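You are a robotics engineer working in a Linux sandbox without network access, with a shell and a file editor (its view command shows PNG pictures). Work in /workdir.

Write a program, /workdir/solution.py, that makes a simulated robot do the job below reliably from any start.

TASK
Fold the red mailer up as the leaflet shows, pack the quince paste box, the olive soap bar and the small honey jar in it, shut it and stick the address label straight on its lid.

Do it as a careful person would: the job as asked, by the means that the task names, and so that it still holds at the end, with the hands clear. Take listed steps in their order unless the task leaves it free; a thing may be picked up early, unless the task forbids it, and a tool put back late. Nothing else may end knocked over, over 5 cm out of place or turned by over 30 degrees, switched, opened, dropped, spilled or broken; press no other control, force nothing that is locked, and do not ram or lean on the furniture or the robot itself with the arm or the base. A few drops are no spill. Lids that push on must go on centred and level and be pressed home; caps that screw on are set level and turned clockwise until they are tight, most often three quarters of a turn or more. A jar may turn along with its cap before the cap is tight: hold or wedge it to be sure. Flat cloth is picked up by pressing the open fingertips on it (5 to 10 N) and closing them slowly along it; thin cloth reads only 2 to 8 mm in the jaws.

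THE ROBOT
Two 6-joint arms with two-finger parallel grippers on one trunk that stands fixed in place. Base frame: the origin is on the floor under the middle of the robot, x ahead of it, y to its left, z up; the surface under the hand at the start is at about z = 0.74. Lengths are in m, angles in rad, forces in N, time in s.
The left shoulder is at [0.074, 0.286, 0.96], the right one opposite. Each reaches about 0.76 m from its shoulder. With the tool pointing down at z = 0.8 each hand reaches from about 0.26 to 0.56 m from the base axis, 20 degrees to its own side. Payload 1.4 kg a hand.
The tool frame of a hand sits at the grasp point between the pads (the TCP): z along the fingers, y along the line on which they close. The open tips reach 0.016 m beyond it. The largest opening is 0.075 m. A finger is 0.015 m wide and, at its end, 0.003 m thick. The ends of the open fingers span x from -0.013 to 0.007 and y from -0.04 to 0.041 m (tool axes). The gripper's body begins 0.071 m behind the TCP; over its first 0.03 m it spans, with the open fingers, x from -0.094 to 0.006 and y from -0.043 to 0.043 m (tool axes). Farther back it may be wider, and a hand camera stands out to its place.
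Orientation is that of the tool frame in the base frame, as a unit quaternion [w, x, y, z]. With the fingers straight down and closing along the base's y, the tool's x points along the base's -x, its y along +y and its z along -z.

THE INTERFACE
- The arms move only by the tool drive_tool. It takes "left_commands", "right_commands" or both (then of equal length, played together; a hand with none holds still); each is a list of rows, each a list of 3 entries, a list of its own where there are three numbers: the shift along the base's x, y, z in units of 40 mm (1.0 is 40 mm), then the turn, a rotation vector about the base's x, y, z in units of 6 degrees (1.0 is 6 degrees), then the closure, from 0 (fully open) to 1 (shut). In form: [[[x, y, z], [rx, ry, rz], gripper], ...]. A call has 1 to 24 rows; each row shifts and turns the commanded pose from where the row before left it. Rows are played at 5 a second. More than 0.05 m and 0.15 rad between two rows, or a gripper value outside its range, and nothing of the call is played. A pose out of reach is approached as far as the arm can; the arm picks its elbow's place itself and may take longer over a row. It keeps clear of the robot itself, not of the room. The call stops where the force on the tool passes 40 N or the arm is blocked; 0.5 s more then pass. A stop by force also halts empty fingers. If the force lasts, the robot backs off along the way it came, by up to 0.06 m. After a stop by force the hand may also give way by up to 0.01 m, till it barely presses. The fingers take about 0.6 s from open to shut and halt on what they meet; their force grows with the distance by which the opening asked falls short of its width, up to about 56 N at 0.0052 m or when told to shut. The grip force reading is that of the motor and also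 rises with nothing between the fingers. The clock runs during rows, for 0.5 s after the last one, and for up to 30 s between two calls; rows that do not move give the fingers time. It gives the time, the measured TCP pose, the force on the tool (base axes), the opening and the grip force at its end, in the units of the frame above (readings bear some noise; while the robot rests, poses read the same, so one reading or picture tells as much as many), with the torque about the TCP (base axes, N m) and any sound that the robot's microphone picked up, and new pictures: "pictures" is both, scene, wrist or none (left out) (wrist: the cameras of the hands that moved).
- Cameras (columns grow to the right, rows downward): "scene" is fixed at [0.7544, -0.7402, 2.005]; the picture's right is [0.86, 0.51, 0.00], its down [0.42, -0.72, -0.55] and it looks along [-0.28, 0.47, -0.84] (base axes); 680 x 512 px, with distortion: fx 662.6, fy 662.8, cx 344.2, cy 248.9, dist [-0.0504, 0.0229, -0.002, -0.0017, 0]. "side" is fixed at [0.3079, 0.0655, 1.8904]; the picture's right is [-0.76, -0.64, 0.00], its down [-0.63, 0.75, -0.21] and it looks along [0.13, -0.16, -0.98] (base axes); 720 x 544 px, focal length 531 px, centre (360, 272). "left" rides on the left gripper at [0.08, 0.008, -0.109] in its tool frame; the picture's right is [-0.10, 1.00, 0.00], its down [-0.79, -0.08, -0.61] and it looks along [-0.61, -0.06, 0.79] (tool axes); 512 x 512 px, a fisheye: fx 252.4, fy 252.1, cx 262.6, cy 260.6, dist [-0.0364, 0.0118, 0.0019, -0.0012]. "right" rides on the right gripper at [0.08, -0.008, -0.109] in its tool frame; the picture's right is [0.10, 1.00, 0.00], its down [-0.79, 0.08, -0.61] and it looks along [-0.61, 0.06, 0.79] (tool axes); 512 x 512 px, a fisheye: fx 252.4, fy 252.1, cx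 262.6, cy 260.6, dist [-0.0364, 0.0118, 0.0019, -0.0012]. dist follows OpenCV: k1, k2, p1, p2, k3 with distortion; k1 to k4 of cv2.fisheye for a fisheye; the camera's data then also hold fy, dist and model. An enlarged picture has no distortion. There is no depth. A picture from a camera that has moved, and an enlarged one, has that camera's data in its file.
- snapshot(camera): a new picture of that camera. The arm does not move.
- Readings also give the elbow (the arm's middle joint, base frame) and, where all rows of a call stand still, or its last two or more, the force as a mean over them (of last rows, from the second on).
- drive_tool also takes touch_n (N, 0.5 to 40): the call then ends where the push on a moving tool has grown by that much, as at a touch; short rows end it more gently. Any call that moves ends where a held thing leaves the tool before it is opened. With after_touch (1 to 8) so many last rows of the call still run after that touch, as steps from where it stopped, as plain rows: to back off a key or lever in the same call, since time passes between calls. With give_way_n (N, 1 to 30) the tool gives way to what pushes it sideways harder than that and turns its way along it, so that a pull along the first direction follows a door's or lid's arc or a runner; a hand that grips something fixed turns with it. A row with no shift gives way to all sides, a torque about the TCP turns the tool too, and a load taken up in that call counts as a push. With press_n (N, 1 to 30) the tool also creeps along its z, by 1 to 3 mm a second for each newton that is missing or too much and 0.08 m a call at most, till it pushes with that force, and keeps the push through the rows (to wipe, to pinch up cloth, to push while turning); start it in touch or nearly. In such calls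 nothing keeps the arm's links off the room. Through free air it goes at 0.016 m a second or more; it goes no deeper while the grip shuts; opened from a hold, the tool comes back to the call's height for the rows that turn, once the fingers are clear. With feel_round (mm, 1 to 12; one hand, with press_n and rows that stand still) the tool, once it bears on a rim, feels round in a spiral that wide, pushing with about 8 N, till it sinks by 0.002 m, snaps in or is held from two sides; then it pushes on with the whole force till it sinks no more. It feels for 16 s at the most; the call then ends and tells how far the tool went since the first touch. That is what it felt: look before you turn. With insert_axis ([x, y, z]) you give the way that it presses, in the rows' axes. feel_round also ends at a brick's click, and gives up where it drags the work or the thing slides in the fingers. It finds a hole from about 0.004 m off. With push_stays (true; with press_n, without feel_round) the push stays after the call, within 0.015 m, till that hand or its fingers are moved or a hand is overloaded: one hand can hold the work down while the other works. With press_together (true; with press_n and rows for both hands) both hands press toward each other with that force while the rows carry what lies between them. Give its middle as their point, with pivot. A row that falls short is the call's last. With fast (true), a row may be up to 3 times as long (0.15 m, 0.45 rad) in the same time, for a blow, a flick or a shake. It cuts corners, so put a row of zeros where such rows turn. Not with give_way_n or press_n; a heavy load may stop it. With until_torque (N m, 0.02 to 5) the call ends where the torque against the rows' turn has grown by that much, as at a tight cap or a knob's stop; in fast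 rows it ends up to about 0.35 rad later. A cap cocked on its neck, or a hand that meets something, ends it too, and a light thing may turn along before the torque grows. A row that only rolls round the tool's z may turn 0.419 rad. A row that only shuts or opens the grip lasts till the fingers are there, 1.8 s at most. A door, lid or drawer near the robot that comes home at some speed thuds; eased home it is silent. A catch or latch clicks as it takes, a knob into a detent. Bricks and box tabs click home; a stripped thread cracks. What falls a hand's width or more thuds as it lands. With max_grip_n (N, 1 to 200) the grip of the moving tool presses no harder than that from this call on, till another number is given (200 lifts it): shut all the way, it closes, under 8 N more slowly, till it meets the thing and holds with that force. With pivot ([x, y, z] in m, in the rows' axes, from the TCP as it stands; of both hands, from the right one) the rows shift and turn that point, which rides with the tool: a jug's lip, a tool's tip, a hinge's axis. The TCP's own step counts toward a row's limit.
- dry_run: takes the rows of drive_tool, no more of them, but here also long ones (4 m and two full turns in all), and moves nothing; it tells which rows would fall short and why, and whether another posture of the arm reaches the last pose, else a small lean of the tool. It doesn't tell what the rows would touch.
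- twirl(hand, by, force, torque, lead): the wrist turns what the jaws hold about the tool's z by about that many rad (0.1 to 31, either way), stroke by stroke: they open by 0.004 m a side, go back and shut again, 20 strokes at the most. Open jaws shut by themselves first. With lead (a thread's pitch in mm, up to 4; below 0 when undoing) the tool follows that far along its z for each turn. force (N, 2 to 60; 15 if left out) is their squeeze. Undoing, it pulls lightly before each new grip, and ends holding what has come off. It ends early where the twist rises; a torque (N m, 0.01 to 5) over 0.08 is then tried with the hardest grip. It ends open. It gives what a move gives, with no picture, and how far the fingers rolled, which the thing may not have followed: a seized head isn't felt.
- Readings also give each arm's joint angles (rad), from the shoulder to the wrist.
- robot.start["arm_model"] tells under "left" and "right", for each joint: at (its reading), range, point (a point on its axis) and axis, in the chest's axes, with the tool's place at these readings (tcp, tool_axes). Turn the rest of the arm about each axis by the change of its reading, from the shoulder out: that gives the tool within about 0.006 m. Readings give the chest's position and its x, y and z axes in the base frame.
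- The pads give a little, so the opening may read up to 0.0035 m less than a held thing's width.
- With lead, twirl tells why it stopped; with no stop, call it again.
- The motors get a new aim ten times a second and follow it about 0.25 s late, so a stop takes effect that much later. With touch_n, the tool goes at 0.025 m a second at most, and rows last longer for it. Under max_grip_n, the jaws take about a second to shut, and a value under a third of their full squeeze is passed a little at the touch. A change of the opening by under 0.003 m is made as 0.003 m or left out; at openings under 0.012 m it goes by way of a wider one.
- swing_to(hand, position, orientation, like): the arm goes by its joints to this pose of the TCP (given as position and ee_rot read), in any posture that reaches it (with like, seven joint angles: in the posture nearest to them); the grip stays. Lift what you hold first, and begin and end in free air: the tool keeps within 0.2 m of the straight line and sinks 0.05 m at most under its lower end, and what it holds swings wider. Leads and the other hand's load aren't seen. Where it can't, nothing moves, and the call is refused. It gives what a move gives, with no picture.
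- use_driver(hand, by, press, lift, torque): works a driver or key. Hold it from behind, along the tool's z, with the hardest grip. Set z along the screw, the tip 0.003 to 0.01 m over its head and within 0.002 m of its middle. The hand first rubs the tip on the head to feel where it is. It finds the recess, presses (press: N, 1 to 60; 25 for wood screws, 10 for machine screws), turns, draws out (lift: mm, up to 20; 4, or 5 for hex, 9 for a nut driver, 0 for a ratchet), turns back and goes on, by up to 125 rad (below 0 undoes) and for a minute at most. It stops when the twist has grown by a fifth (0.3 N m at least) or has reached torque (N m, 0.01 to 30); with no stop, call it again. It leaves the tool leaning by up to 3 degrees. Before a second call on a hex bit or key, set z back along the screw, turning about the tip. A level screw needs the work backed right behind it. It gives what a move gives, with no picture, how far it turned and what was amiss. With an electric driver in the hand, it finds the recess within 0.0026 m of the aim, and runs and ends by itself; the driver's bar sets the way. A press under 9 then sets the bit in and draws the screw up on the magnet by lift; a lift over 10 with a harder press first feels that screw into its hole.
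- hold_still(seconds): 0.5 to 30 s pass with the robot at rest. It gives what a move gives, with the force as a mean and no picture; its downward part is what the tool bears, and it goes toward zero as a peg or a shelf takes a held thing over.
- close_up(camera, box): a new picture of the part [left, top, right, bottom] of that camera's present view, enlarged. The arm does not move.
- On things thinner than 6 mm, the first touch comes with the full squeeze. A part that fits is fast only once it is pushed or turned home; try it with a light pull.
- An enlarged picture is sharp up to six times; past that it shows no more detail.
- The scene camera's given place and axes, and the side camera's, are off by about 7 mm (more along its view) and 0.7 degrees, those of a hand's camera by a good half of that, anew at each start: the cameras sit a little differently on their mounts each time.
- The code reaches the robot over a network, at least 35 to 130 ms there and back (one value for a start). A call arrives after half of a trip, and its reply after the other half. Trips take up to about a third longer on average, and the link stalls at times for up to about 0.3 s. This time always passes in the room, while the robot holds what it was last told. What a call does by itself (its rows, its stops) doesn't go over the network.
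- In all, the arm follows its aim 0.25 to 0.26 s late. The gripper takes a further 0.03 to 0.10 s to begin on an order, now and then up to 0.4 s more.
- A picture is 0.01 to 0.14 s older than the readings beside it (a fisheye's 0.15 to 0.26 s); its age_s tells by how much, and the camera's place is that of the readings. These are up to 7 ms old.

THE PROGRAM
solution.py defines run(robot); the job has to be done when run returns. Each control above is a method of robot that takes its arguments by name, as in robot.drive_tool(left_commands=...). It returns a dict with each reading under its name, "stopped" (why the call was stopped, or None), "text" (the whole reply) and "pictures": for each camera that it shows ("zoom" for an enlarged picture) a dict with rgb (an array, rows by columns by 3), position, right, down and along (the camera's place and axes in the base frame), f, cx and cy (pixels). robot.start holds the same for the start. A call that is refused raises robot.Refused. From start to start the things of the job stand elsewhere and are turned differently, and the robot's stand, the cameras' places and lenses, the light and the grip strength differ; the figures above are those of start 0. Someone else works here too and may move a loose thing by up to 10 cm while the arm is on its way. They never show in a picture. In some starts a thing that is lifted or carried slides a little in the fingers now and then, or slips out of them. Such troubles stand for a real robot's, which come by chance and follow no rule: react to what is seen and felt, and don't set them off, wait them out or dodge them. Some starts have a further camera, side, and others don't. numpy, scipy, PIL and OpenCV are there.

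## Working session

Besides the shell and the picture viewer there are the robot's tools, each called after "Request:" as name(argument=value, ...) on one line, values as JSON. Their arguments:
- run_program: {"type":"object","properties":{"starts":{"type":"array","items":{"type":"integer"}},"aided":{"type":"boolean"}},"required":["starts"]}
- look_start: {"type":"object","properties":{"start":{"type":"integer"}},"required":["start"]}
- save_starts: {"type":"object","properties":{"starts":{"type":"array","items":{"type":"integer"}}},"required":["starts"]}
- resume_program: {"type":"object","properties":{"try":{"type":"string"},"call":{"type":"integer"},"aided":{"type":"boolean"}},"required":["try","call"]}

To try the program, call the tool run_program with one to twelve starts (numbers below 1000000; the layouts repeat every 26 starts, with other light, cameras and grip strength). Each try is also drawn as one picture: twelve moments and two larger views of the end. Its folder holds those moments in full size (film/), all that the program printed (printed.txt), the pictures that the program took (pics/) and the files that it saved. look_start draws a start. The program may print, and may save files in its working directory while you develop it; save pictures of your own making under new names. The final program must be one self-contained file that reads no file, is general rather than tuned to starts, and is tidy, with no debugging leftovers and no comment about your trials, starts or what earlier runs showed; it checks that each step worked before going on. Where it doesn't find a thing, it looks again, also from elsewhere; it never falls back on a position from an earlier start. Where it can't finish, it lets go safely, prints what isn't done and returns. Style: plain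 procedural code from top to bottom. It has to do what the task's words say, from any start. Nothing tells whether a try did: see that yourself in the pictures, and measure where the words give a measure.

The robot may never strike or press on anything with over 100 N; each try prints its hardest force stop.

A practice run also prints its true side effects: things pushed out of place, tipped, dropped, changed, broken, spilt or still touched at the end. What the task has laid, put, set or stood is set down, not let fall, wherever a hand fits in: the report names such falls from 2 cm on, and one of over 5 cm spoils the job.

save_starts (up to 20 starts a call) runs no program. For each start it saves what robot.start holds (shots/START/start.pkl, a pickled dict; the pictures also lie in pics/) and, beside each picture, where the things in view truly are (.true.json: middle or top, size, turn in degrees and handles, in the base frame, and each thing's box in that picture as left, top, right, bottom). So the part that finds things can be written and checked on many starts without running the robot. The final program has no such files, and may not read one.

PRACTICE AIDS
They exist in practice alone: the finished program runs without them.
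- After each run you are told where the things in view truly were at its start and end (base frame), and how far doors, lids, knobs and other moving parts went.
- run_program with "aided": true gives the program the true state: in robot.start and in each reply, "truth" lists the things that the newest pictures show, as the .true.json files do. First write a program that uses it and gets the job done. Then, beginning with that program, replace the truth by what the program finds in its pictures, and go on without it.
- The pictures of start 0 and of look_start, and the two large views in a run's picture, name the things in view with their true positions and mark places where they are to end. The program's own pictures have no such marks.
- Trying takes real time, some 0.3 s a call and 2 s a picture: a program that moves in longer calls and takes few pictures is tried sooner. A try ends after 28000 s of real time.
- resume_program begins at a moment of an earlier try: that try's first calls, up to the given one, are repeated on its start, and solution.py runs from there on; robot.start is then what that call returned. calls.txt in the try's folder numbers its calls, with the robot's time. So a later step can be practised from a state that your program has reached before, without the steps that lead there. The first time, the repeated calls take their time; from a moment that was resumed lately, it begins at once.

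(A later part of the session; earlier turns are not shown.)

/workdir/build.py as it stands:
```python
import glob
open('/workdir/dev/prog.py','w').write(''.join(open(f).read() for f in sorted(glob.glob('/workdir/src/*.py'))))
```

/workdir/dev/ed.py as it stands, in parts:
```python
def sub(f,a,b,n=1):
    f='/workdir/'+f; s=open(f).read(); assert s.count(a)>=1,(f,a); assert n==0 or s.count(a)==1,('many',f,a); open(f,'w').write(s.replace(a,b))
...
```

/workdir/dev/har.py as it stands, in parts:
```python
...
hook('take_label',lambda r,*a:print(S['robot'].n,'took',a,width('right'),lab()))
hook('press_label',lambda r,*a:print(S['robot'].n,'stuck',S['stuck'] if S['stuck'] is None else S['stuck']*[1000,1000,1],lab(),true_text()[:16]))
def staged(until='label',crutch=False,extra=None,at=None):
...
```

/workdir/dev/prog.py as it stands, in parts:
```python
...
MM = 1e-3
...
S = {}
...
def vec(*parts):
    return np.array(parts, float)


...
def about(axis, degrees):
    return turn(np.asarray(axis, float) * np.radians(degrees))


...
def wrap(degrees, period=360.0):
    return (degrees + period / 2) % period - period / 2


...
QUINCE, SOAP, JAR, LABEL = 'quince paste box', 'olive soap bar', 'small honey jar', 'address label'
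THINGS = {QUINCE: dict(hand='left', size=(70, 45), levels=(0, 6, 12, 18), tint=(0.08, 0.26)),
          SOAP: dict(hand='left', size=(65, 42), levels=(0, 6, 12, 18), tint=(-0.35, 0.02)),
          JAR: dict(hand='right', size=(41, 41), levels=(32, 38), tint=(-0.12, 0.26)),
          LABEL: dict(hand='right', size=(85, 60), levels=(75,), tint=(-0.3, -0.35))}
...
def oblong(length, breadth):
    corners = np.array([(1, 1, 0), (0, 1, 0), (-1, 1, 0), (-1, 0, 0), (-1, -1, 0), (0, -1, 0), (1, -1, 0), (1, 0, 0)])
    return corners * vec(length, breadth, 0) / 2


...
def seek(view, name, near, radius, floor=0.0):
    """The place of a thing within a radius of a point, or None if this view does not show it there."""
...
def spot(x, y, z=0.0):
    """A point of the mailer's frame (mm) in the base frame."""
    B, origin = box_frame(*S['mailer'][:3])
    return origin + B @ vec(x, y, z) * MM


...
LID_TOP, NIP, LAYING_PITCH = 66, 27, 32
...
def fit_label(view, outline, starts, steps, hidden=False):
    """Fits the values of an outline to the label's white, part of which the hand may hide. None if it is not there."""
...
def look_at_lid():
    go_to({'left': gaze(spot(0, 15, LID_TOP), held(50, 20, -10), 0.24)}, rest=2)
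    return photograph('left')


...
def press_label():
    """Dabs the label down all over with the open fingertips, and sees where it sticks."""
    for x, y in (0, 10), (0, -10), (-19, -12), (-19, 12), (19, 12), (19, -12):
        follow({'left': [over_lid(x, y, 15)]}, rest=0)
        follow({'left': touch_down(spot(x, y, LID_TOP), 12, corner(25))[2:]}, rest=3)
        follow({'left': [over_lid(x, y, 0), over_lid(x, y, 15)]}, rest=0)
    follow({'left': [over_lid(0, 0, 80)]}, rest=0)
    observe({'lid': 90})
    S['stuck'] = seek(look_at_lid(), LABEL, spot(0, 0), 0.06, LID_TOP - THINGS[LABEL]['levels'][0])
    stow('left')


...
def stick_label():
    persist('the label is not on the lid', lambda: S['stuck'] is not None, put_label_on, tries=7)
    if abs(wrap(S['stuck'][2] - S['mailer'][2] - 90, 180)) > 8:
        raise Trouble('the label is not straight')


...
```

```bash
cd /workdir; cat src/e_fold.py
```

```text
# ---------------------------------------------------------------- keeping track of the mailer

def angle(name):
    return S['mailer'][SLOT[name]]


def lookout(hand):
    """The way point from which a hand looks at the mailer, clear of the other arm."""
    R, middle = down(35 * OUT[hand], 25), spot(*MIDDLE / 2)
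    for aside in 0.2, 0.24, 0.28, 0.32:
        eye = vec(np.clip(middle[0] - 0.17, 0.22, 0.33), np.clip(middle[1], -0.05, 0.15) - aside * OUT[hand], 1.09)
        point = way_point(eye - R @ (EYE - TIP), R, 0)
        if not S['holder'] or clearance(hand, reach(hand, point['p'], R)) > 0.05:
            break
    return point


def measure_mailer(views, expected, slots, wide=False):
    """Fits the mailer's state to views, first by its outline and then by its edges. The creases in slots may have any angle."""
    steps = np.r_[0.02, 0.02, 5, [8.0 * (slot in slots) for slot in SLOT.values()]]
    spread = np.r_[0.01, 0.01, 3, [10 if slot in slots else 4 if abs(expected[slot]) > 3 else 0.5 for slot in SLOT.values()]]
    outline = outline_score(views)
    score = lambda state: outline(state) - len(views) * np.abs(state - expected)[3:].sum() / 2
    shifts = [(x, y, yaw) for x in (-0.07, 0, 0.07) for y in (-0.07, 0, 0.07) for yaw in (-25, 0, 25)] if wide else [(0, 0, 0)]
    state = max((climb(score, np.r_[expected[:3] + shift, expected[3:]], steps * (np.arange(len(steps)) < 3), 2) for shift in shifts),
                key=lambda result: result[1])[0]
    fit = None
    for _ in range(2):
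        before = state
        for group in [[slot] for slot in slots] + [pair for pair in CHAINS if wide and set(pair) <= set(slots)]:
            trials = np.array(list(product(*(np.r_[state[slot], expected[slot], -45:125:15] for slot in group))))
            states = np.tile(state, (len(trials), 1))
            states[:, group] = trials
            state = max(states, key=score)
        if fit is None or np.abs(state - before).max() > 12:
            fit = fit_mailer(views, climb(score, state, steps, 3)[0], spread)
            state, outline = fit['state'], outline_score(fit['views'])
    return fit


def observe(expected=None, upset=False):
    """Looks at the mailer with the free hands. expected tells the creases that were worked on, and their likely angles."""
    hands = ['left'] if S['carried'] else [hand for hand in HANDS if hand != S['holder']]
    state = S['mailer'].copy()
    slots = [SLOT[name] for name in expected or {}]
    state[slots] = list((expected or {}).values())
    for wide in upset, True, True:
        go_to({hand: lookout(hand) for hand in hands}, rest=2)
        views = [photograph(hand) for hand in hands]
        fit = measure_mailer(views, np.r_[search_blank(views)[:3], state[3:]] if wide and angle('back') < 45 else state, slots, wide)
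        stow(*hands)
        if fit['fitting'] > 40 * len(hands) and fit['share'] > 0.55:
            S['mailer'] = fit['state']
            return
        slots = [slot for slot in SLOT.values() if abs(state[slot]) > 3 or slot in slots] if wide else slots
    raise Trouble('the mailer is not in the shape that it should have')


def withdraw(hand):
    """Lets go, but not of the label, draws the hand back the way that it points and puts it away."""
    p, R = tip(hand), pose(hand)[1]
    opening = min(75, width(hand) / MM + 15 * (width(hand) > 0.001))
    follow({hand: [way_point(p, R, None if S['carried'] == LABEL else closure(opening), 0 * Z)]}, rest=3, max_grip_n=200)
    if hand == 'left' and angle('back') > 45 and wrap(S['mailer'][2]) > -45 and (p - spot(0, 60)) @ way(0, 1) < 0:
        follow({hand: round_the_lid()[::-1][int(p[2] > 0.88):]}, speed=0.18, rest=0)
    else:
        for point in p - 0.06 * R[:, 2], vec(*(p - 0.08 * R[:, 2])[:2], 0.97):
            if p[2] < 0.96 and margin(hand, point, R) > 1:
                move(hand, point, rest=0)
    stow(hand)


def back_off():
    """Puts back what is carried, and takes the hands away from the work, the holding one last."""
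    for _ in range(4):
        try:
            if S['carried'] in GOODS:
                put_back()
            for hand in sorted(HANDS, key=lambda hand: hand == S['holder']):
                withdraw(hand)
            S['holder'] = None
            return
        except Balked:
            continue
    raise Trouble('the hands do not come free')


def persist(what, done, step, *arguments, creases=(), tries=4):
    """Repeats a step, which works on these creases, till it shows to be done."""
    for _ in range(tries):
        if done():
            return
        try:
            step(*arguments)
        except Balked:
            back_off()
            observe({name: angle(name) for name in creases}, upset=True)
    if not done():
        raise Trouble(what)


# ---------------------------------------------------------------- laying the flat blank ready

# Points of the blank's rim (mm) at which a finger can push it round, with the way into the card there.
CATCHES = [((205, -56.2), (0, 1)), ((180, -57.7), (0, 1)), ((128, 158), (-0.82, 0.57)), ((140.3, 195), (-1, 0)), ((82, 266), (-1, 0)),
           ((-180, 57.7), (0, -1)), ((-205, 56.2), (0, -1)), ((-151.5, -88), (1, 0)), ((112, -121), (0, 1))]


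def stroke(hand, point, inward, spin, pinned):
    """As much of the way of a finger that pushes the blank round its middle as the arm can go, and its worth.

    The finger scrapes the table, where it would dig in if it went away from its arm."""
    pivot, path, worth = spot(*MIDDLE), [], 0
    holder = reach(OTHER[hand], pivot, *outward(OTHER[hand], pivot, 30))
    ahead = np.sign(spin) * cross(Z, point - pivot)
    for degrees in np.linspace(0, spin, int(abs(spin) / 7) + 2) if (point - 0.02 * inward)[0] > 0.345 else ():
        p, onward = pivot + about(Z, degrees) @ (point - 0.004 * inward - pivot), about(Z, degrees) @ unit(ahead)
        R, at = outward(hand, p)
        q, drawn = reach(hand, p, R, at), -onward[:2] @ heading(azimuth(hand, p))
        if p[0] < 0.27 or distance(hand, p) > 0.63 or q is None or drawn < -0.3 or pinned and (holder is None or clearance(hand, q, holder) < 0.025):
            break
        path.append(way_point(p, R, 1, (4 + 3 * drawn) * onward - (4 + 2 * drawn) * Z, at))
        worth += (ahead @ inward) * (1 + 0.8 * R[2, 0]) * (degrees != 0)
    return worth, hand, path, inward


def turn_blank(spin, pinned):
    """One hand pushes the blank's rim round; the other pins its middle, or it drifts."""
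    pivot, mirror = spot(*MIDDLE), vec(np.sign(spin), 1, 1)
    spin = np.sign(spin) * min(abs(spin), 70 if pinned else 18)
    worth, hand, path, inward = max((stroke(hand, spot(*vec(*point, 0) * mirror), way(*vec(*inward, 0) * mirror), spin, pinned)
                                     for hand in HANDS for point, inward in CATCHES), key=lambda option: option[0])
    if not worth:
        if pinned:
            return turn_blank(spin, False)
        raise Trouble('the blank cannot be turned')
    R, at = outward(OTHER[hand], pivot, 30)
    if pinned:
        press_on(OTHER[hand], pivot + 0.003 * Z, R, 2, at)
    press_on(hand, path[0]['p'] - 0.024 * inward, path[0]['R'], 3, path[0]['at'])
    follow({hand: path}, speed=0.08)
    follow({hand: [way_point(tip(hand) + 0.01 * Z, push=0 * Z), way_point(tip(hand) + 0.07 * Z)]}, rest=0)
    if pinned:
        follow({OTHER[hand]: [way_point(push=0 * Z, at=at), way_point(pivot + 0.07 * Z, at=at)]}, rest=0)
    S['mailer'][2] += 0.85 * wrap(bearing(path[-1]['p'] - pivot) - bearing(path[0]['p'] - pivot))
    S['mailer'][:2] += (pivot - spot(*MIDDLE))[:2]


def blank_offset():
    """How far the blank's middle has to move, and how far the blank has to turn."""
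    return vec(*S['stages']['flat'], TABLE) + MIDDLE * MM - spot(*MIDDLE), wrap(-S['mailer'][2])


def blank_ready(slack):
    shift, spin = blank_offset()
    return np.linalg.norm(shift) < 0.015 * slack and abs(spin) < 6 * slack


def move_blank():
    shift, spin = blank_offset()
    if np.linalg.norm(shift) > 0.03 or abs(spin) < 6:
        shift *= min(1, 0.12 / np.linalg.norm(shift))
        slide('left' if spot(*MIDDLE)[1] + shift[1] / 2 > 0 else 'right', spot(*MIDDLE) + 0.003 * Z, shift)
        S['mailer'][:2] += shift[:2]
    else:
        stuck, S['spin'] = abs(spin - S['spin']) < min(8, abs(spin) / 2), spin
        turn_blank(spin, not stuck)
    observe()


# ---------------------------------------------------------------- the front and back walls

def lift_edge(hand, hinge, out, length, R):
    """Gives a flat flap a first bend: one finger pins its crease, the other takes its edge and rolls it up."""
    side, axis, opening = np.sign(R[:, 1] @ out), cross(out, Z), length + 0.01
    inner = corner(np.degrees(np.arcsin(-R[2, 0]))) - side * (opening / 2 + 0.0015) * Y
    pin = hinge - 0.0065 * out + 0.003 * Z
    travel(hand, pin + 0.05 * Z, about(axis, -2.3) @ R, closure(opening / MM), inner)
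    move(hand, pin + 0.008 * Z, at=inner, speed=0.1)
    settle(hand)
    follow({hand: [way_point(pin, at=inner), way_point(push=-20 * Z, at=inner + side * 0.008 * Y)]}, speed=0.04)
    inner = inner + side * 0.0025 * Y
    move(hand, pin, grip=1, at=inner, rest=3, max_grip_n=9)
    caught = width(hand) > length - 0.012
    if caught:
        follow({hand: [way_point(pin, about(axis, degrees) @ R, push=-20 * Z, at=inner) for degrees in (10, 25, 38)]})
        caught = width(hand) > length - 0.012
        follow({hand: [way_point(pin, about(axis, 16) @ R, push=-20 * Z, at=inner)]}, speed=0.15, rest=0)
    move(hand, pin + 0.002 * Z, push=0 * Z, at=inner)
    follow({hand: [way_point(grip=0, at=inner), way_point(pin + 0.02 * Z, at=inner), way_point(pin + 0.06 * Z, R, at=inner)]},
           max_grip_n=200, rest=0)
    return caught


def on_wall(end, x, radius, degrees, roll, moment=0.0):
    """The fingers on the outside of the back (end 1) or front (end -1) wall, so far from its crease."""
    c, s = heading(degrees)
    p = spot(x, end * (61.5 + radius * c + 4.5 * s), max(4, 1.5 + radius * s - 4.5 * c))
    return way_point(p, held(0, 0, -end * roll), 1, way(0, -end * s, c) * moment / (radius * MM))


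def overbend(hand, end, x, roll, top):
    """Presses a wall far past upright and keeps it there, so that it springs back to upright."""
    degrees = top - 6
    for _ in range(6):
        follow({hand: [on_wall(end, x, 52, degrees, roll, 0.75)]}, speed=0.08, rest=5)
        off = tip(hand) - spot(x, end * 61.5, 1.5)
        now = bearing((off @ way(0, end), off[2])) + np.degrees(0.0045 / np.hypot(off @ way(0, end), off[2]))
        degrees = min(degrees + 0.7 * max(0, top - now % 360), top + 25)


def under_tuck(back, lid, tuck, depth, roll, push=0.0):
    """The fingers under the tuck flap, so far in from its edge, with the creases up to there at these angles."""
    normal = heading(back + lid + tuck + 90)
    y, z = (61.5, 1.5) + 63 * heading(back) + 119.7 * heading(back + lid) + (55.7 - depth) * heading(back + lid + tuck) - 4.5 * normal
    return way_point(spot(0, y, max(z, 4)), held(0, 0, -roll), 1, way(0, *normal) * push)


def bend_front():
    caught = lift_edge('right', spot(-30, -61.5), way(0, -1), 0.063, held(0, 22))
    observe({'front': 16 * caught})


def bend_tuck():
    caught = lift_edge('left', spot(0, 244.3), way(0, 1), 0.0557, held(0))
    observe({'tuck': 14 * caught})


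def prepare_blank():
    """Keeps the flat blank near its place, and gives the flaps at its two ends a first bend."""
    if not blank_ready(1 + (angle('front') > 5)):
        move_blank()
    elif angle('front') < 10:
        bend_front()
    else:
        bend_tuck()


def raise_back_wall():
    """The right hand holds the base; the left lifts the lid by the tuck flap, then gets at the wall under it."""
    wall = lambda *values: on_wall(1, 0, *values)
    press_on('right', spot(0, -42, 5), held(0, 0, 52), 16)
    if angle('back') < 20:
        travel('left', spot(0, 315, 50), held(0, 0, -45), 1)
        follow({'left': [wall(250, 3, 45)]}, speed=0.15, rest=0)
        follow({'left': [wall(248, 0, 45), wall(230, 0, 45)]}, speed=0.05, rest=0)
        follow({'left': [under_tuck(*values) for values in ((5, 5, 20, 14, 52, 0.5), (15, 13, 22, 28, 60, 1), (35, 28, 20, 28, 60, 1.5),
                                                            (55, 43, 20, 28, 60, 2), (68, 53, 20, 28, 55, 2))]})
        follow({'left': [under_tuck(55, 43, 20, 28, 60), under_tuck(35, 28, 20, 28, 65), under_tuck(20, 15, 18, 28, 65)]},
               speed=0.2, rest=0)
    else:
        travel('left', spot(0, 320, 60), held(0, 0, -65), 1)
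    follow({'left': [wall(130, 16, 65)]}, speed=0.2, rest=0)
    follow({'left': [wall(52, *values) for values in ((18, 65), (40, 65, 0.15), (65, 60, 0.25), (90, 50, 0.35), (110, 42, 0.5),
                                                      (130, 35, 0.6))]}, speed=0.1, rest=0)
    overbend('left', 1, 0, 30, 166)
    follow({'left': [wall(52, 115, 40), wall(52, 90, 50), wall(52, 60, 60), wall(100, 40, 60),
                     way_point(spot(-40, 220, 110), held(0, 10, -45))]}, speed=0.15, rest=0)
    follow({'right': [way_point(push=0 * Z), way_point(spot(0, -42, 35)), way_point(spot(0, -110, 100))]}, rest=0)
    stow(*HANDS)
    observe({'back': 97, 'lid': -7, 'left back ear': -43, 'right back ear': -43})


def round_the_lid():
    """The left hand's way from behind the upright lid to over the base."""
    return [way_point(spot(-150, 170, 210), held(0, 25, -10), 1), way_point(spot(-150, -25, 210), held(0, 25, 10)),
            way_point(spot(-50, -25, 110))]


def raise_front_wall():
    if angle('front') < 6:
        return bend_front()
    wall = lambda *values: on_wall(-1, 25, *values)
    follow({'left': round_the_lid() + [way_point(spot(-50, -20, 70))]}, speed=0.22, rest=0)
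    press_on('left', spot(-50, 20, 3), held(0, 25, 12), 16, corner(25), 0.027)
    travel('right', spot(25, -140, 50), held(0, 0, 45), 1)
    follow({'right': [wall(75, 10, 45)]}, speed=0.15, rest=0)
    follow({'right': [wall(73, 0, 45), wall(54, 0, 45)]}, speed=0.05, rest=0)
    follow({'right': [wall(52, *values) for values in ((20, 50, 0.1), (40, 55, 0.15), (65, 55, 0.25), (90, 55, 0.3), (110, 55, 0.4),
                                                       (130, 55, 0.45))]}, speed=0.1, rest=0)
    overbend('right', -1, 25, 50, 170)
    follow({'right': [wall(52, 120, 50), wall(52, 90, 50), wall(60, 60, 45), wall(100, 60, 45)]}, speed=0.15, rest=0)
    follow({'left': [way_point(push=0 * Z), way_point(spot(-50, 10, 25))] + round_the_lid()[::-1]}, speed=0.18, rest=0)
    stow(*HANDS)
    observe({'front': 96, 'left front ear': -44, 'right front ear': -44})


def lies_at(stage):
    return np.linalg.norm(S['mailer'][:2] - S['stages'][stage]) < 0.016 and abs(wrap(S['mailer'][2] + 90)) < 7


def carry(stage):
    """Takes the mailer by its front wall and slides it to its place for a stage, with the lid away from the robot."""
    let_go_of_base()
    on_front = lambda z, opening: way_point(spot(0, -61.5 - 31.5 * heading(angle('front'))[0], z), held(0, 15), closure(opening))
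    if wrap(S['mailer'][2]) > -45:
        follow({'left': round_the_lid()}, speed=0.22, rest=0)
    go_to({'left': on_front(100, 40)})
    follow({'left': [on_front(33, 40)]}, speed=0.1)
    settle('left')
    move('left', grip=1, max_grip_n=15, rest=3)
    if not 0.0012 < width('left') < 0.007:
        raise Balked('the front wall is not in the fingers')
    start, path = S['mailer'][:3].copy(), []
    change = vec(*S['stages'][stage] - start[:2], wrap(-90 - start[2]))
    S['mailer'][SLOT['front']] = 90
    for share in np.linspace(0, 1, 10)[1:]:
        S['mailer'][:3] = start + share * change
        path.append(on_front(33, 0))
    follow({'left': path}, speed=0.12)
    settle('left')
    follow({'left': [on_front(33, 30)]}, max_grip_n=200)
    follow({'left': [on_front(120, 30)]}, rest=0)
    observe()


# ---------------------------------------------------------------- the ears and the side walls
# s is measured from the mailer's middle out to the side of the hand in question.

def at_side(hand, s, y, z):
    return spot(OUT[hand] * s, y, z)


def side_way(hand, v):
    return way(OUT[hand] * v[0], v[1], v[2])


def mirrored(hand, yaw=0, lean=0, roll=0):
    return held(90 + OUT[hand] * yaw, lean, OUT[hand] * roll)


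def on_base(hand, z, press=0.0, s=57, y=-6):
    return way_point(at_side(hand, s, y, z), mirrored(hand, -22, 26, 10), 1, -press * Z, corner(26))


def let_go_of_base():
    hand, S['holder'] = S['holder'], None
    if hand:
        follow({hand: [on_base(hand, 5), on_base(hand, 40, y=-8), on_base(hand, 110, s=62, y=-20), on_base(hand, 130, s=170, y=-25)]},
               speed=0.15, rest=0)
        stow(hand)


def hold_base(hand):
    """Presses the base to the table with this hand, and sees where that has left the mailer."""
    if S['holder'] and (S['holder'] != hand or np.linalg.norm(tip(hand, corner(26)) - on_base(hand, 5)['p']) > 0.01):
        let_go_of_base()
        observe()
    if not S['holder']:
        go_to({hand: on_base(hand, 110, s=62, y=-20)})
        follow({hand: [on_base(hand, 50, y=-8)]})
        settle(hand, within=0.002)
        follow({hand: touch_down(on_base(hand, 3)['p'], 16, corner(26))})
        S['holder'] = hand
        observe()


def bend_inner_wall(hand):
    let_go_of_base()
    caught = lift_edge(hand, at_side(hand, 168, -5, 0), way(OUT[hand], 0), 0.0603, mirrored(hand, 0, 30))
    travel(hand, at_side(hand, 200, -20, 120), mirrored(hand, 0, 20, 10), 1)
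    observe({hand + ' inner': 14 * caught})


def on_ear(hand, end, degrees, attitude, push=0.0, off=0.0):
    """The fingers on the outside of a back (end 1) or front (end -1) ear that is turned in by so much."""
    c, s = heading(np.clip(angle('back' if end > 0 else 'front'), 80, 90))
    up, inward = vec(0, end * c, s), vec(0, -end * s, c)
    c, s = heading(degrees)
    normal, height, radius = inward * c - X * s, np.interp(degrees, (25, 80), (18, 25)), np.interp(degrees, (25, 80), (43, 37))
    p = vec(95, end * 61.5, 1.5) + height * up + radius * (X * c + inward * s) - (off + 6) * normal
    return way_point(at_side(hand, *p), mirrored(hand, *attitude), 1, side_way(hand, normal) * push)


def ears_in(hand):
    return min(angle(hand + ' front ear'), angle(hand + ' back ear')) > 65


def fold_ears(hand):
    """Sweeps the ears of one side in, each far past square."""
    hold_base(OTHER[hand])
    front, back = (lambda *values, **options: on_ear(hand, -1, *values, **options),
                   lambda *values, **options: on_ear(hand, 1, *values, **options))
    free = lambda s, y, z, attitude: way_point(at_side(hand, s, y, z), mirrored(hand, *attitude), 1, 0 * Z)
    if angle(hand + ' front ear') <= 65:
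        go_to({hand: free(135, -128, 95, (-42, 0, 45))})
        follow({hand: [free(120, -128, 20, (-42, 0, 45))]})
        settle(hand, within=0.002)
        follow({hand: [front(-30, (-45, 0, 45)), front(-5, (-45, 0, 43)),
                       front(25, (-42, 0, 40), 0.3), front(60, (-25, 0, 40), 0.5), front(90, (-15, 3, 42), 1),
                       front(120, (-10, 5, 37), 1), front(150, (-8, 6, 33), 1)]}, rest=12)
        follow({hand: [front(120, (-10, 5, 37)), front(90, (-12, 5, 42), off=8), free(135, -15, 50, (-8, 8, 42))]}, speed=0.18, rest=0)
    if angle(hand + ' back ear') <= 65:
        go_to({hand: free(175, 0, 70, (-5, 15, 45))})
        follow({hand: [free(185, 126, 70, (-5, 24, 50)), free(122, 127, 21, (-5, 22, 50))]}, speed=0.18)
        settle(hand, within=0.002)
        follow({hand: [back(-30, (-5, 16, 48)), back(-5, (-2, 13, 46)), back(25, (-2, 8, 42), 0.3), back(60, (-12, 3, 42), 0.5),
                       back(90, (-25, 0, 43), 1), back(120, (-40, 3, 42), 1), back(159, (-52, 5, 42), 1)]}, rest=12)
        follow({hand: [back(120, (-40, 0, 42)), back(90, (-25, 0, 45), off=8), free(135, 5, 60, (-20, 5, 42))]}, speed=0.18, rest=0)
    follow({hand: [free(200, 0, 95, (0, 15, 45))]}, speed=0.18, rest=0)
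    observe({hand + ' front ear': 92, hand + ' back ear': 85})


def seat_back_ear(hand):
    """Draws the back wall upright by its ear, which stands too high for the side wall otherwise."""
    at = lambda y, z, opening, push=0 * Z: way_point(at_side(hand, 95, y, z), mirrored(hand, 0, 30, 5), closure(opening), push)
    go_to({hand: at(10, 100, 45)})
    follow({hand: [at(30, 65, 45), at(30, 40, 45)]}, speed=0.1, rest=0)
    follow({hand: [at(30, 40, 0)]}, rest=3, max_grip_n=6)
    follow({hand: [at(24, 29, 0, way(0, -1, -4))]}, speed=0.04, rest=4)
    follow({hand: [at(24, 29, 45)]}, speed=0.05, rest=2, max_grip_n=200)
    follow({hand: [at(10, 100, 45)]}, speed=0.15, rest=0)


def fork(hand, s, z, opening, lean, roll, push=(0, 0)):
    """The hand over a side wall, placed by its inner finger."""
    return way_point(at_side(hand, s, -3, z), mirrored(hand, 0, lean, roll), closure(opening), side_way(hand, (push[0], 0, push[1])),
                     corner(lean) + OUT[hand] * opening / 2 * MM * Y)


def on_inner_wall(outer, curl, radius, off):
    """A point (s, z) off the back of the inner wall, and the way to push there; curl is its angle to the outer wall."""
    top, normal = np.interp(curl, (0, 45, 130, 180), (0, 10, 85, 95)), heading(outer + curl + 90)
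    return (98.3, 1.5) + 63 * heading(outer) + 6.7 * heading(outer + top) + radius * heading(outer + curl) - off * normal, normal


def straddle(hand, outer, curl, radius, height):
    """One finger curls the inner wall over while the other keeps the outer wall up.

    Pushed near its crease and drawn away from it, the wall bends at the first of its two creases, as it has to."""
    p, normal = on_inner_wall(outer, curl, radius, 2.5)
    gap = (98.3, 1.5) + height * heading(outer) - 3 * heading(outer + 90) - p
    push = (45 + curl) / radius
    support = max(0, (170 - push * (p - (98.3, 1.5)) @ heading(outer + curl)) / height)
    return fork(hand, *p, np.linalg.norm(gap), 28, np.clip(-bearing(gap), 6, 58),
                push * (normal + 0.3 * heading(outer + curl)) + support * heading(outer + 90))


def roll_side(hand):
    """Gets under the side flap, raises it and rolls the inner wall over the ears."""
    go_to({hand: fork(hand, 250, 50, 0, 15, 45)})
    follow({hand: [fork(hand, 243, 12, 0, 15, 45)]}, speed=0.15, rest=0)
    follow({hand: [fork(hand, 241, 4, 0, 15, 45), fork(hand, 220, 4, 0, 15, 45)]}, speed=0.05, rest=0)
    path = []
    for outer, curl, radius, opening, roll, push in ((8, 20, 48, 0, 50, 0.5), (25, 28, 38, 0, 55, 1.2), (45, 32, 30, 0, 55, 1.3),
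                                                     (65, 33, 24, 0, 50, 1.5), (66, 33, 24, 52, 50, 1.5)):
        p, normal = on_inner_wall(outer, curl, radius, 4.5)
        path.append(fork(hand, *p, opening, 25, roll, push * normal))
    follow({hand: path[:-1]}, rest=0)
    lag = 0 * Z
    for point in path[-1:] + [straddle(hand, *values) for values in ((82, 36, 23, 45), (92, 48, 22, 45), (92, 72, 23, 42), (92, 98, 26, 40),
                                                                     (91, 124, 31, 37), (89, 150, 36, 33), (89, 168, 38, 29))]:
        follow({hand: [{**point, 'p': point['p'] + lag}]}, speed=0.07, late=True)
        lag = np.clip(lag - 0.7 * (tip(hand, point['at']) - point['p']), -0.015, 0.015)


def lock_side(hand):
    """Pinches the double wall together from its foot up and presses it down. A step that a jolt stops is done again."""
    on_top = lambda z, opening, press=0: way_point(at_side(hand, 93, 0, z), mirrored(hand, 0, 28), closure(opening), -press * Z, corner(28))
    foot = [fork(hand, 68, z, 34, 28, 4, (0, -press)) for z, press in ((36, 0), (17, 0), (10, 0), (5, 0), (5, 3), (5, 8))]
    for path, options in ((foot, dict(rest=2)),
                          ([fork(hand, 70, 5, 32, 28, 4), fork(hand, 90, 5, 9, 28, 0), way_point(grip=1)], dict(rest=4)),
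                          ([fork(hand, 87, 5, 16, 28, 0), fork(hand, 87, 22, 16, 28, 0)], {}),
                          ([way_point(grip=1)], dict(rest=4)),
                          ([way_point(push=-16 * Z)], dict(rest=6, max_grip_n=7)),
                          ([way_point(push=0 * Z), way_point(grip=closure(26))], dict(rest=2, max_grip_n=200)),
                          ([on_top(20, 26), on_top(85, 26), on_top(80, 0)], dict(rest=3)),
                          ([on_top(67, 0), on_top(67, 0, 20)], dict(rest=3))):
        paths = {hand: path, OTHER[hand]: [on_base(OTHER[hand], 5, 9)]}
        try:
            follow(paths, speed=0.05, **options)
        except Balked:
            follow(paths, speed=0.03, **options)
    follow({hand: [on_top(67, 0), on_top(110, 0)]}, speed=0.1, rest=0)
    travel(hand, at_side(hand, 200, -25, 130), mirrored(hand, 0, 20, 10))


def locked(hand):
    """Whether the wall's tabs were heard to click, and the wall is seen to stand."""
    if hand not in S['locked'] and S['clicks'] and angle(hand + ' outer') > 80:
        S['locked'].append(hand)
        S['clicks'] = 0
        for name in 'front', 'back', hand + ' front ear', hand + ' back ear':
            S['mailer'][SLOT[name]] = 90
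    return hand in S['locked']


def fold_side(hand):
    outer = angle(hand + ' outer')
    if outer < 8 and angle(hand + ' top') + angle(hand + ' inner') < 7:
        return bend_inner_wall(hand)
    if outer < 20 and not ears_in(hand):
        return fold_ears(hand)
    if not S['locked']:
        carry('ears')
    hold_base(OTHER[hand])
    if not S['locked'] and outer < 8:
        seat_back_ear(hand)
    S['clicks'] = 0
    roll_side(hand)
    lock_side(hand)
    let_go_of_base()
    observe({hand + ' outer': 90, hand + ' top': 92, hand + ' inner': 88})
```

```bash
cd /workdir; cat > /tmp/e.py <<'EOF'
import sys; sys.path.insert(0,'/workdir/dev')
from ed import *
sub('src/g_label.py','''    S['stuck'] = seek(look_at_lid(), LABEL, spot(0, 0), 0.06, LID_TOP - THINGS[LABEL]['levels'][0])
''','''    outline = lambda off: spot(off[0], off[1], LID_TOP) + oblong(85, 60) * MM @ about(Z, S['mailer'][2] + 90 + off[2]).T
    S['stuck'] = fit_label(look_at_lid(), outline, [vec(0, 0, turned) for turned in (0, -25, 25)], vec(4, 4, 6), True)
''')
sub('src/g_label.py','''and sees where it sticks."""''','''and sees how far off the middle and how askew it sticks."""''')
sub('src/h_run.py','''abs(wrap(S['stuck'][2] - S['mailer'][2] - 90, 180)) > 8''','''abs(S['stuck'][2]) > 8''')
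sub('dev/har.py','''S['stuck'] if S['stuck'] is None else S['stuck']*[1000,1000,1]''','''S['stuck']''')
EOF
cat dev/ed.py; python3 /tmp/e.py; python3 build.py; git -C /workdir status 2>/dev/null | head -2; cp dev/prog.py dev/prog_091.py; cat solution.py; nproc; du -sh runs; df -h /workdir | tail -1
```

```text
def sub(f,a,b,n=1):
    f='/workdir/'+f; s=open(f).read(); assert s.count(a)>=1,(f,a); assert n==0 or s.count(a)==1,('many',f,a); open(f,'w').write(s.replace(a,b))
def cut(f,a,b,new):
    """replace from the start of a up to (not including) b"""
    f='/workdir/'+f; s=open(f).read(); i=s.index(a); j=s.index(b,i+1) if b else len(s); open(f,'w').write(s[:i]+new+s[j:])
import sys; sys.path.insert(0,'/workdir/dev')
from har import *
run=staged('label',crutch=False)
2
4.2G	runs
/dev/vda        252G  5.8G   76G   8% /
```

Request:
run_program(starts=[0,2,4,9,11,12,13,16,17,18,19], aided=true)

```text
start 0: the program ran to its end; ended at 1488 s after 775 calls; force stops 0; side effects: none; picture: runs/091_start0/film.png
truly, at the start (base frame, m): red mailer middle [0.453, -0.154, 0.741], turned 24.0 degrees; quince paste box middle [0.344, 0.191, 0.749], turned 38.0 degrees; red mailer inside top [0.452, -0.15, 0.743], turned 24.0 degrees; olive soap bar middle [0.383, 0.371, 0.749], turned -172.0 degrees; small honey jar middle [0.367, -0.42, 0.759], turned -92.0 degrees; address label middle [0.514, -0.346, 0.815], turned -90.0 degrees; red mailer left lid wing middle [0.278, -0.028, 0.741], turned to 0.0 degrees (shut 90.0, open 0.0); red mailer tuck flap middle [0.344, 0.096, 0.741], turned to -0.0 degrees (shut 90.0, open 0.0); red mailer lid middle [0.379, 0.015, 0.741], turned to -0.0 degrees (shut 90.0, open 0.0); red mailer left wall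 top middle [0.302, -0.22, 0.741], turned to 0.0 degrees (shut 90.0, open 0.0); red mailer left inner wall middle [0.271, -0.233, 0.741], turned to -0.0 degrees (shut 90.0, open 0.0); red mailer left back ear middle [0.304, -0.119, 0.741], turned to 0.0 degrees (shut 90.0, open 0.0); red mailer left outer wall middle [0.334, -0.206, 0.741], turned to -0.0 degrees (shut 90.0, open 0.0); red mailer back wall middle [0.416, -0.068, 0.741], turned to -0.0 degrees (shut 90.0, open 0.0); red mailer right lid wing middle [0.48, 0.061, 0.741], turned to 0.0 degrees (shut 90.0, open 0.0); red mailer left front ear middle [0.378, -0.287, 0.741], turned to -0.0 degrees (shut 90.0, open 0.0)
truly, at the end (base frame, m): red mailer middle [0.425, 0.016, 0.741], turned -90.0 degrees; quince paste box middle [0.43, 0.06, 0.752], turned 1.0 degrees; red mailer inside top [0.429, 0.016, 0.743], turned -90.0 degrees; olive soap bar middle [0.408, -0.008, 0.752], turned 90.0 degrees; address label middle [0.429, 0.016, 0.805], turned -89.0 degrees; red mailer left wall top middle [0.425, 0.111, 0.804], turned to 93.4 degrees (shut 90.0, open 0.0); red mailer left front ear middle [0.39, 0.111, 0.772], turned to 89.6 degrees (shut 90.0, open 0.0); red mailer left outer wall middle [0.425, 0.114, 0.773], turned to 89.6 degrees (shut 90.0, open 0.0); red mailer left lid wing middle [0.425, 0.103, 0.779], turned to 89.0 degrees (shut 90.0, open 0.0); red mailer left inner wall middle [0.425, 0.107, 0.773], turned to 85.9 degrees (shut 90.0, open 0.0); red mailer right wall top middle [0.426, -0.079, 0.804], turned to 93.6 degrees (shut 90.0, open 0.0); red mailer left back ear middle [0.458, 0.111, 0.771], turned to 89.6 degrees (shut 90.0, open 0.0); red mailer right front ear middle [0.391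, -0.079, 0.772], turned to 89.5 degrees (shut 90.0, open 0.0); label feeder middle [0.555, -0.346, 0.777], turned -90.0 degrees; red mailer right outer wall middle [0.426, -0.083, 0.773], turned to 89.6 degrees (shut 90.0, open 0.0); red mailer right inner wall middle [0.426, -0.075, 0.773], turned to 85.7 degrees (shut 90.0, open 0.0)
truly, parts that move: red mailer left lid wing turns from 90 (shut) to 0 (open) degrees: 0 at the start, -0.6 to 130.3 on the way, 89 at the end; red mailer tuck flap turns from 90 (shut) to 0 (open) degrees: -0 at the start, -0 to 110 on the way, 88.1 at the end; red mailer lid turns from 90 (shut) to 0 (open) degrees: -0 at the start, -20.2 to 91.5 on the way, 91.5 at the end; red mailer left wall top turns from 90 (shut) to 0 (open) degrees: 0 at the start, -0.5 to 99.4 on the way, 93.4 at the end; red mailer left inner wall turns from 90 (shut) to 0 (open) degrees: -0 at the start, -0 to 110.7 on the way, 85.9 at the end; red mailer left back ear turns from 90 (shut) to 0 (open) degrees: 0 at the start, -77.3 to 151.3 on the way, 89.6 at the end; red mailer left outer wall turns from 90 (shut) to 0 (open) degrees: -0 at the start, -0.2 to 90.4 on the way, 89.6 at the end; red mailer back wall turns from 90 (shut) to 0 (open) degrees: -0 at the start, -0.1 to 160.8 on the way, 90.7 at the end
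done label

start 2: the program ran to its end; ended at 1624 s after 867 calls; force stops 1, the hardest at 40 N; side effects: none; picture: runs/091_start2/film.png
truly, at the start (base frame, m): red mailer middle [0.468, -0.072, 0.741], turned 74.0 degrees; quince paste box middle [0.353, 0.354, 0.749], turned -93.0 degrees; red mailer inside top [0.464, -0.07, 0.743], turned 74.0 degrees; olive soap bar middle [0.607, 0.265, 0.749], turned -76.0 degrees; small honey jar middle [0.28, -0.373, 0.759], turned -166.0 degrees; address label middle [0.626, -0.261, 0.815], turned -108.0 degrees; red mailer left lid wing middle [0.259, -0.125, 0.741], turned to 0.0 degrees (shut 90.0, open 0.0); red mailer left back ear middle [0.345, -0.163, 0.741], turned to 0.0 degrees (shut 90.0, open 0.0); red mailer back wall middle [0.379, -0.045, 0.741], turned to -0.0 degrees (shut 90.0, open 0.0); red mailer lid middle [0.291, -0.019, 0.741], turned to -0.0 degrees (shut 90.0, open 0.0); red mailer left outer wall middle [0.431, -0.196, 0.741], turned to 0.0 degrees (shut 90.0, open 0.0); red mailer left wall top middle [0.421, -0.23, 0.741], turned to 0.0 degrees (shut 90.0, open 0.0); red mailer left inner wall middle [0.411, -0.263, 0.741], turned to 0.0 degrees (shut 90.0, open 0.0); red mailer tuck flap middle [0.207, 0.006, 0.741], turned to -0.0 degrees (shut 90.0, open 0.0); red mailer right lid wing middle [0.321, 0.087, 0.741], turned to 0.0 degrees (shut 90.0, open 0.0); red mailer left front ear middle [0.521, -0.215, 0.741], turned to -0.0 degrees (shut 90.0, open 0.0)
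truly, at the end (base frame, m): red mailer middle [0.434, 0.018, 0.741], turned -90.0 degrees; quince paste box middle [0.437, 0.062, 0.752], turned 0.0 degrees; red mailer inside top [0.438, 0.018, 0.743], turned -90.0 degrees; olive soap bar middle [0.415, -0.007, 0.752], turned -90.0 degrees; small honey jar middle [0.467, -0.023, 0.762], turned -83.0 degrees; address label middle [0.438, 0.017, 0.804], turned -90.0 degrees; red mailer left wall top middle [0.434, 0.113, 0.804], turned to 92.7 degrees (shut 90.0, open 0.0); red mailer left front ear middle [0.4, 0.113, 0.772], turned to 89.7 degrees (shut 90.0, open 0.0); red mailer left outer wall middle [0.434, 0.116, 0.773], turned to 89.6 degrees (shut 90.0, open 0.0); red mailer left lid wing middle [0.435, 0.105, 0.779], turned to 89.0 degrees (shut 90.0, open 0.0); red mailer left inner wall middle [0.434, 0.109, 0.773], turned to 86.7 degrees (shut 90.0, open 0.0); red mailer right wall top middle [0.434, -0.077, 0.804], turned to 93.7 degrees (shut 90.0, open 0.0); red mailer left back ear middle [0.468, 0.113, 0.771], turned to 89.6 degrees (shut 90.0, open 0.0); red mailer right front ear middle [0.4, -0.077, 0.772], turned to 89.8 degrees (shut 90.0, open 0.0); red mailer right outer wall middle [0.434, -0.081, 0.773], turned to 89.6 degrees (shut 90.0, open 0.0); red mailer right inner wall middle [0.434, -0.074, 0.773], turned to 85.7 degrees (shut 90.0, open 0.0)
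truly, parts that move: red mailer left lid wing turns from 90 (shut) to 0 (open) degrees: 0 at the start, -1.2 to 129.9 on the way, 89 at the end; red mailer left back ear turns from 90 (shut) to 0 (open) degrees: 0 at the start, -76.3 to 153.9 on the way, 89.6 at the end; red mailer back wall turns from 90 (shut) to 0 (open) degrees: -0 at the start, -0.3 to 160.5 on the way, 90.7 at the end; red mailer lid turns from 90 (shut) to 0 (open) degrees: -0 at the start, -20 to 91.5 on the way, 91.5 at the end; red mailer left outer wall turns from 90 (shut) to 0 (open) degrees: 0 at the start, -0.2 to 90.4 on the way, 89.6 at the end; red mailer left wall top turns from 90 (shut) to 0 (open) degrees: 0 at the start, -0.5 to 99 on the way, 92.7 at the end; red mailer left inner wall turns from 90 (shut) to 0 (open) degrees: 0 at the start, 0 to 109.2 on the way, 86.7 at the end; red mailer tuck flap turns from 90 (shut) to 0 (open) degrees: -0 at the start, -0 to 117.5 on the way, 88.1 at the end
done label

start 4: the program ran to its end; ended at 1371 s after 690 calls; force stops 0; side effects: none; picture: runs/091_start4/film.png
truly, at the start (base frame, m): red mailer middle [0.485, -0.035, 0.741], turned -39.0 degrees; quince paste box middle [0.537, 0.337, 0.749], turned 136.0 degrees; red mailer inside top [0.487, -0.031, 0.743], turned -39.0 degrees; olive soap bar middle [0.407, 0.228, 0.749], turned -79.0 degrees; small honey jar middle [0.456, -0.478, 0.759], turned -63.0 degrees; address label middle [0.647, -0.505, 0.815], turned -54.0 degrees; red mailer left inner wall middle [0.331, 0.092, 0.741], turned to 0.0 degrees (shut 90.0, open 0.0); red mailer left wall top middle [0.357, 0.07, 0.741], turned to 0.0 degrees (shut 90.0, open 0.0);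 red mailer left outer wall middle [0.384, 0.048, 0.741], turned to 0.0 degrees (shut 90.0, open 0.0); red mailer left front ear middle [0.332, -0.028, 0.741], turned to -0.0 degrees (shut 90.0, open 0.0); red mailer left back ear middle [0.448, 0.114, 0.741], turned to 0.0 degrees (shut 90.0, open 0.0); red mailer left lid wing middle [0.517, 0.179, 0.741], turned to 0.0 degrees (shut 90.0, open 0.0); red mailer front wall middle [0.426, -0.106, 0.741], turned to 0.0 degrees (shut 90.0, open 0.0); red mailer back wall middle [0.544, 0.037, 0.741], turned to -0.0 degrees (shut 90.0, open 0.0); red mailer lid middle [0.602, 0.108, 0.741], turned to -0.0 degrees (shut 90.0, open 0.0); red mailer right outer wall middle [0.585, -0.117, 0.741], turned to 0.0 degrees (shut 90.0, open 0.0)
truly, at the end (base frame, m): red mailer middle [0.431, 0.016, 0.741], turned -55.0 degrees; quince paste box middle [0.405, 0.052, 0.752], turned -145.0 degrees; red mailer inside top [0.434, 0.018, 0.743], turned -55.0 degrees; small honey jar middle [0.483, 0.002, 0.762], turned -3.0 degrees; address label middle [0.429, 0.013, 0.804], turned -53.0 degrees; red mailer left wall top middle [0.376, 0.094, 0.804], turned to 94.2 degrees (shut 90.0, open 0.0); red mailer left back ear middle [0.404, 0.113, 0.771], turned to 89.6 degrees (shut 90.0, open 0.0); red mailer left outer wall middle [0.374, 0.097, 0.773], turned to 89.6 degrees (shut 90.0, open 0.0); red mailer left lid wing middle [0.381, 0.088, 0.779], turned to 89.0 degrees (shut 90.0, open 0.0); red mailer left inner wall middle [0.378, 0.091, 0.773], turned to 85.2 degrees (shut 90.0, open 0.0); red mailer left front ear middle [0.348, 0.074, 0.772], turned to 89.6 degrees (shut 90.0, open 0.0); red mailer right front ear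 middle [0.458, -0.081, 0.772], turned to 89.5 degrees (shut 90.0, open 0.0); red mailer right wall top middle [0.486, -0.062, 0.804], turned to 91.3 degrees (shut 90.0, open 0.0); red mailer right outer wall middle [0.488, -0.064, 0.773], turned to 89.6 degrees (shut 90.0, open 0.0); red mailer front wall middle [0.38, -0.019, 0.773], turned to 89.4 degrees (shut 90.0, open 0.0); red mailer right lid wing middle [0.482, -0.055, 0.779], turned to 89.0 degrees (shut 90.0, open 0.0)
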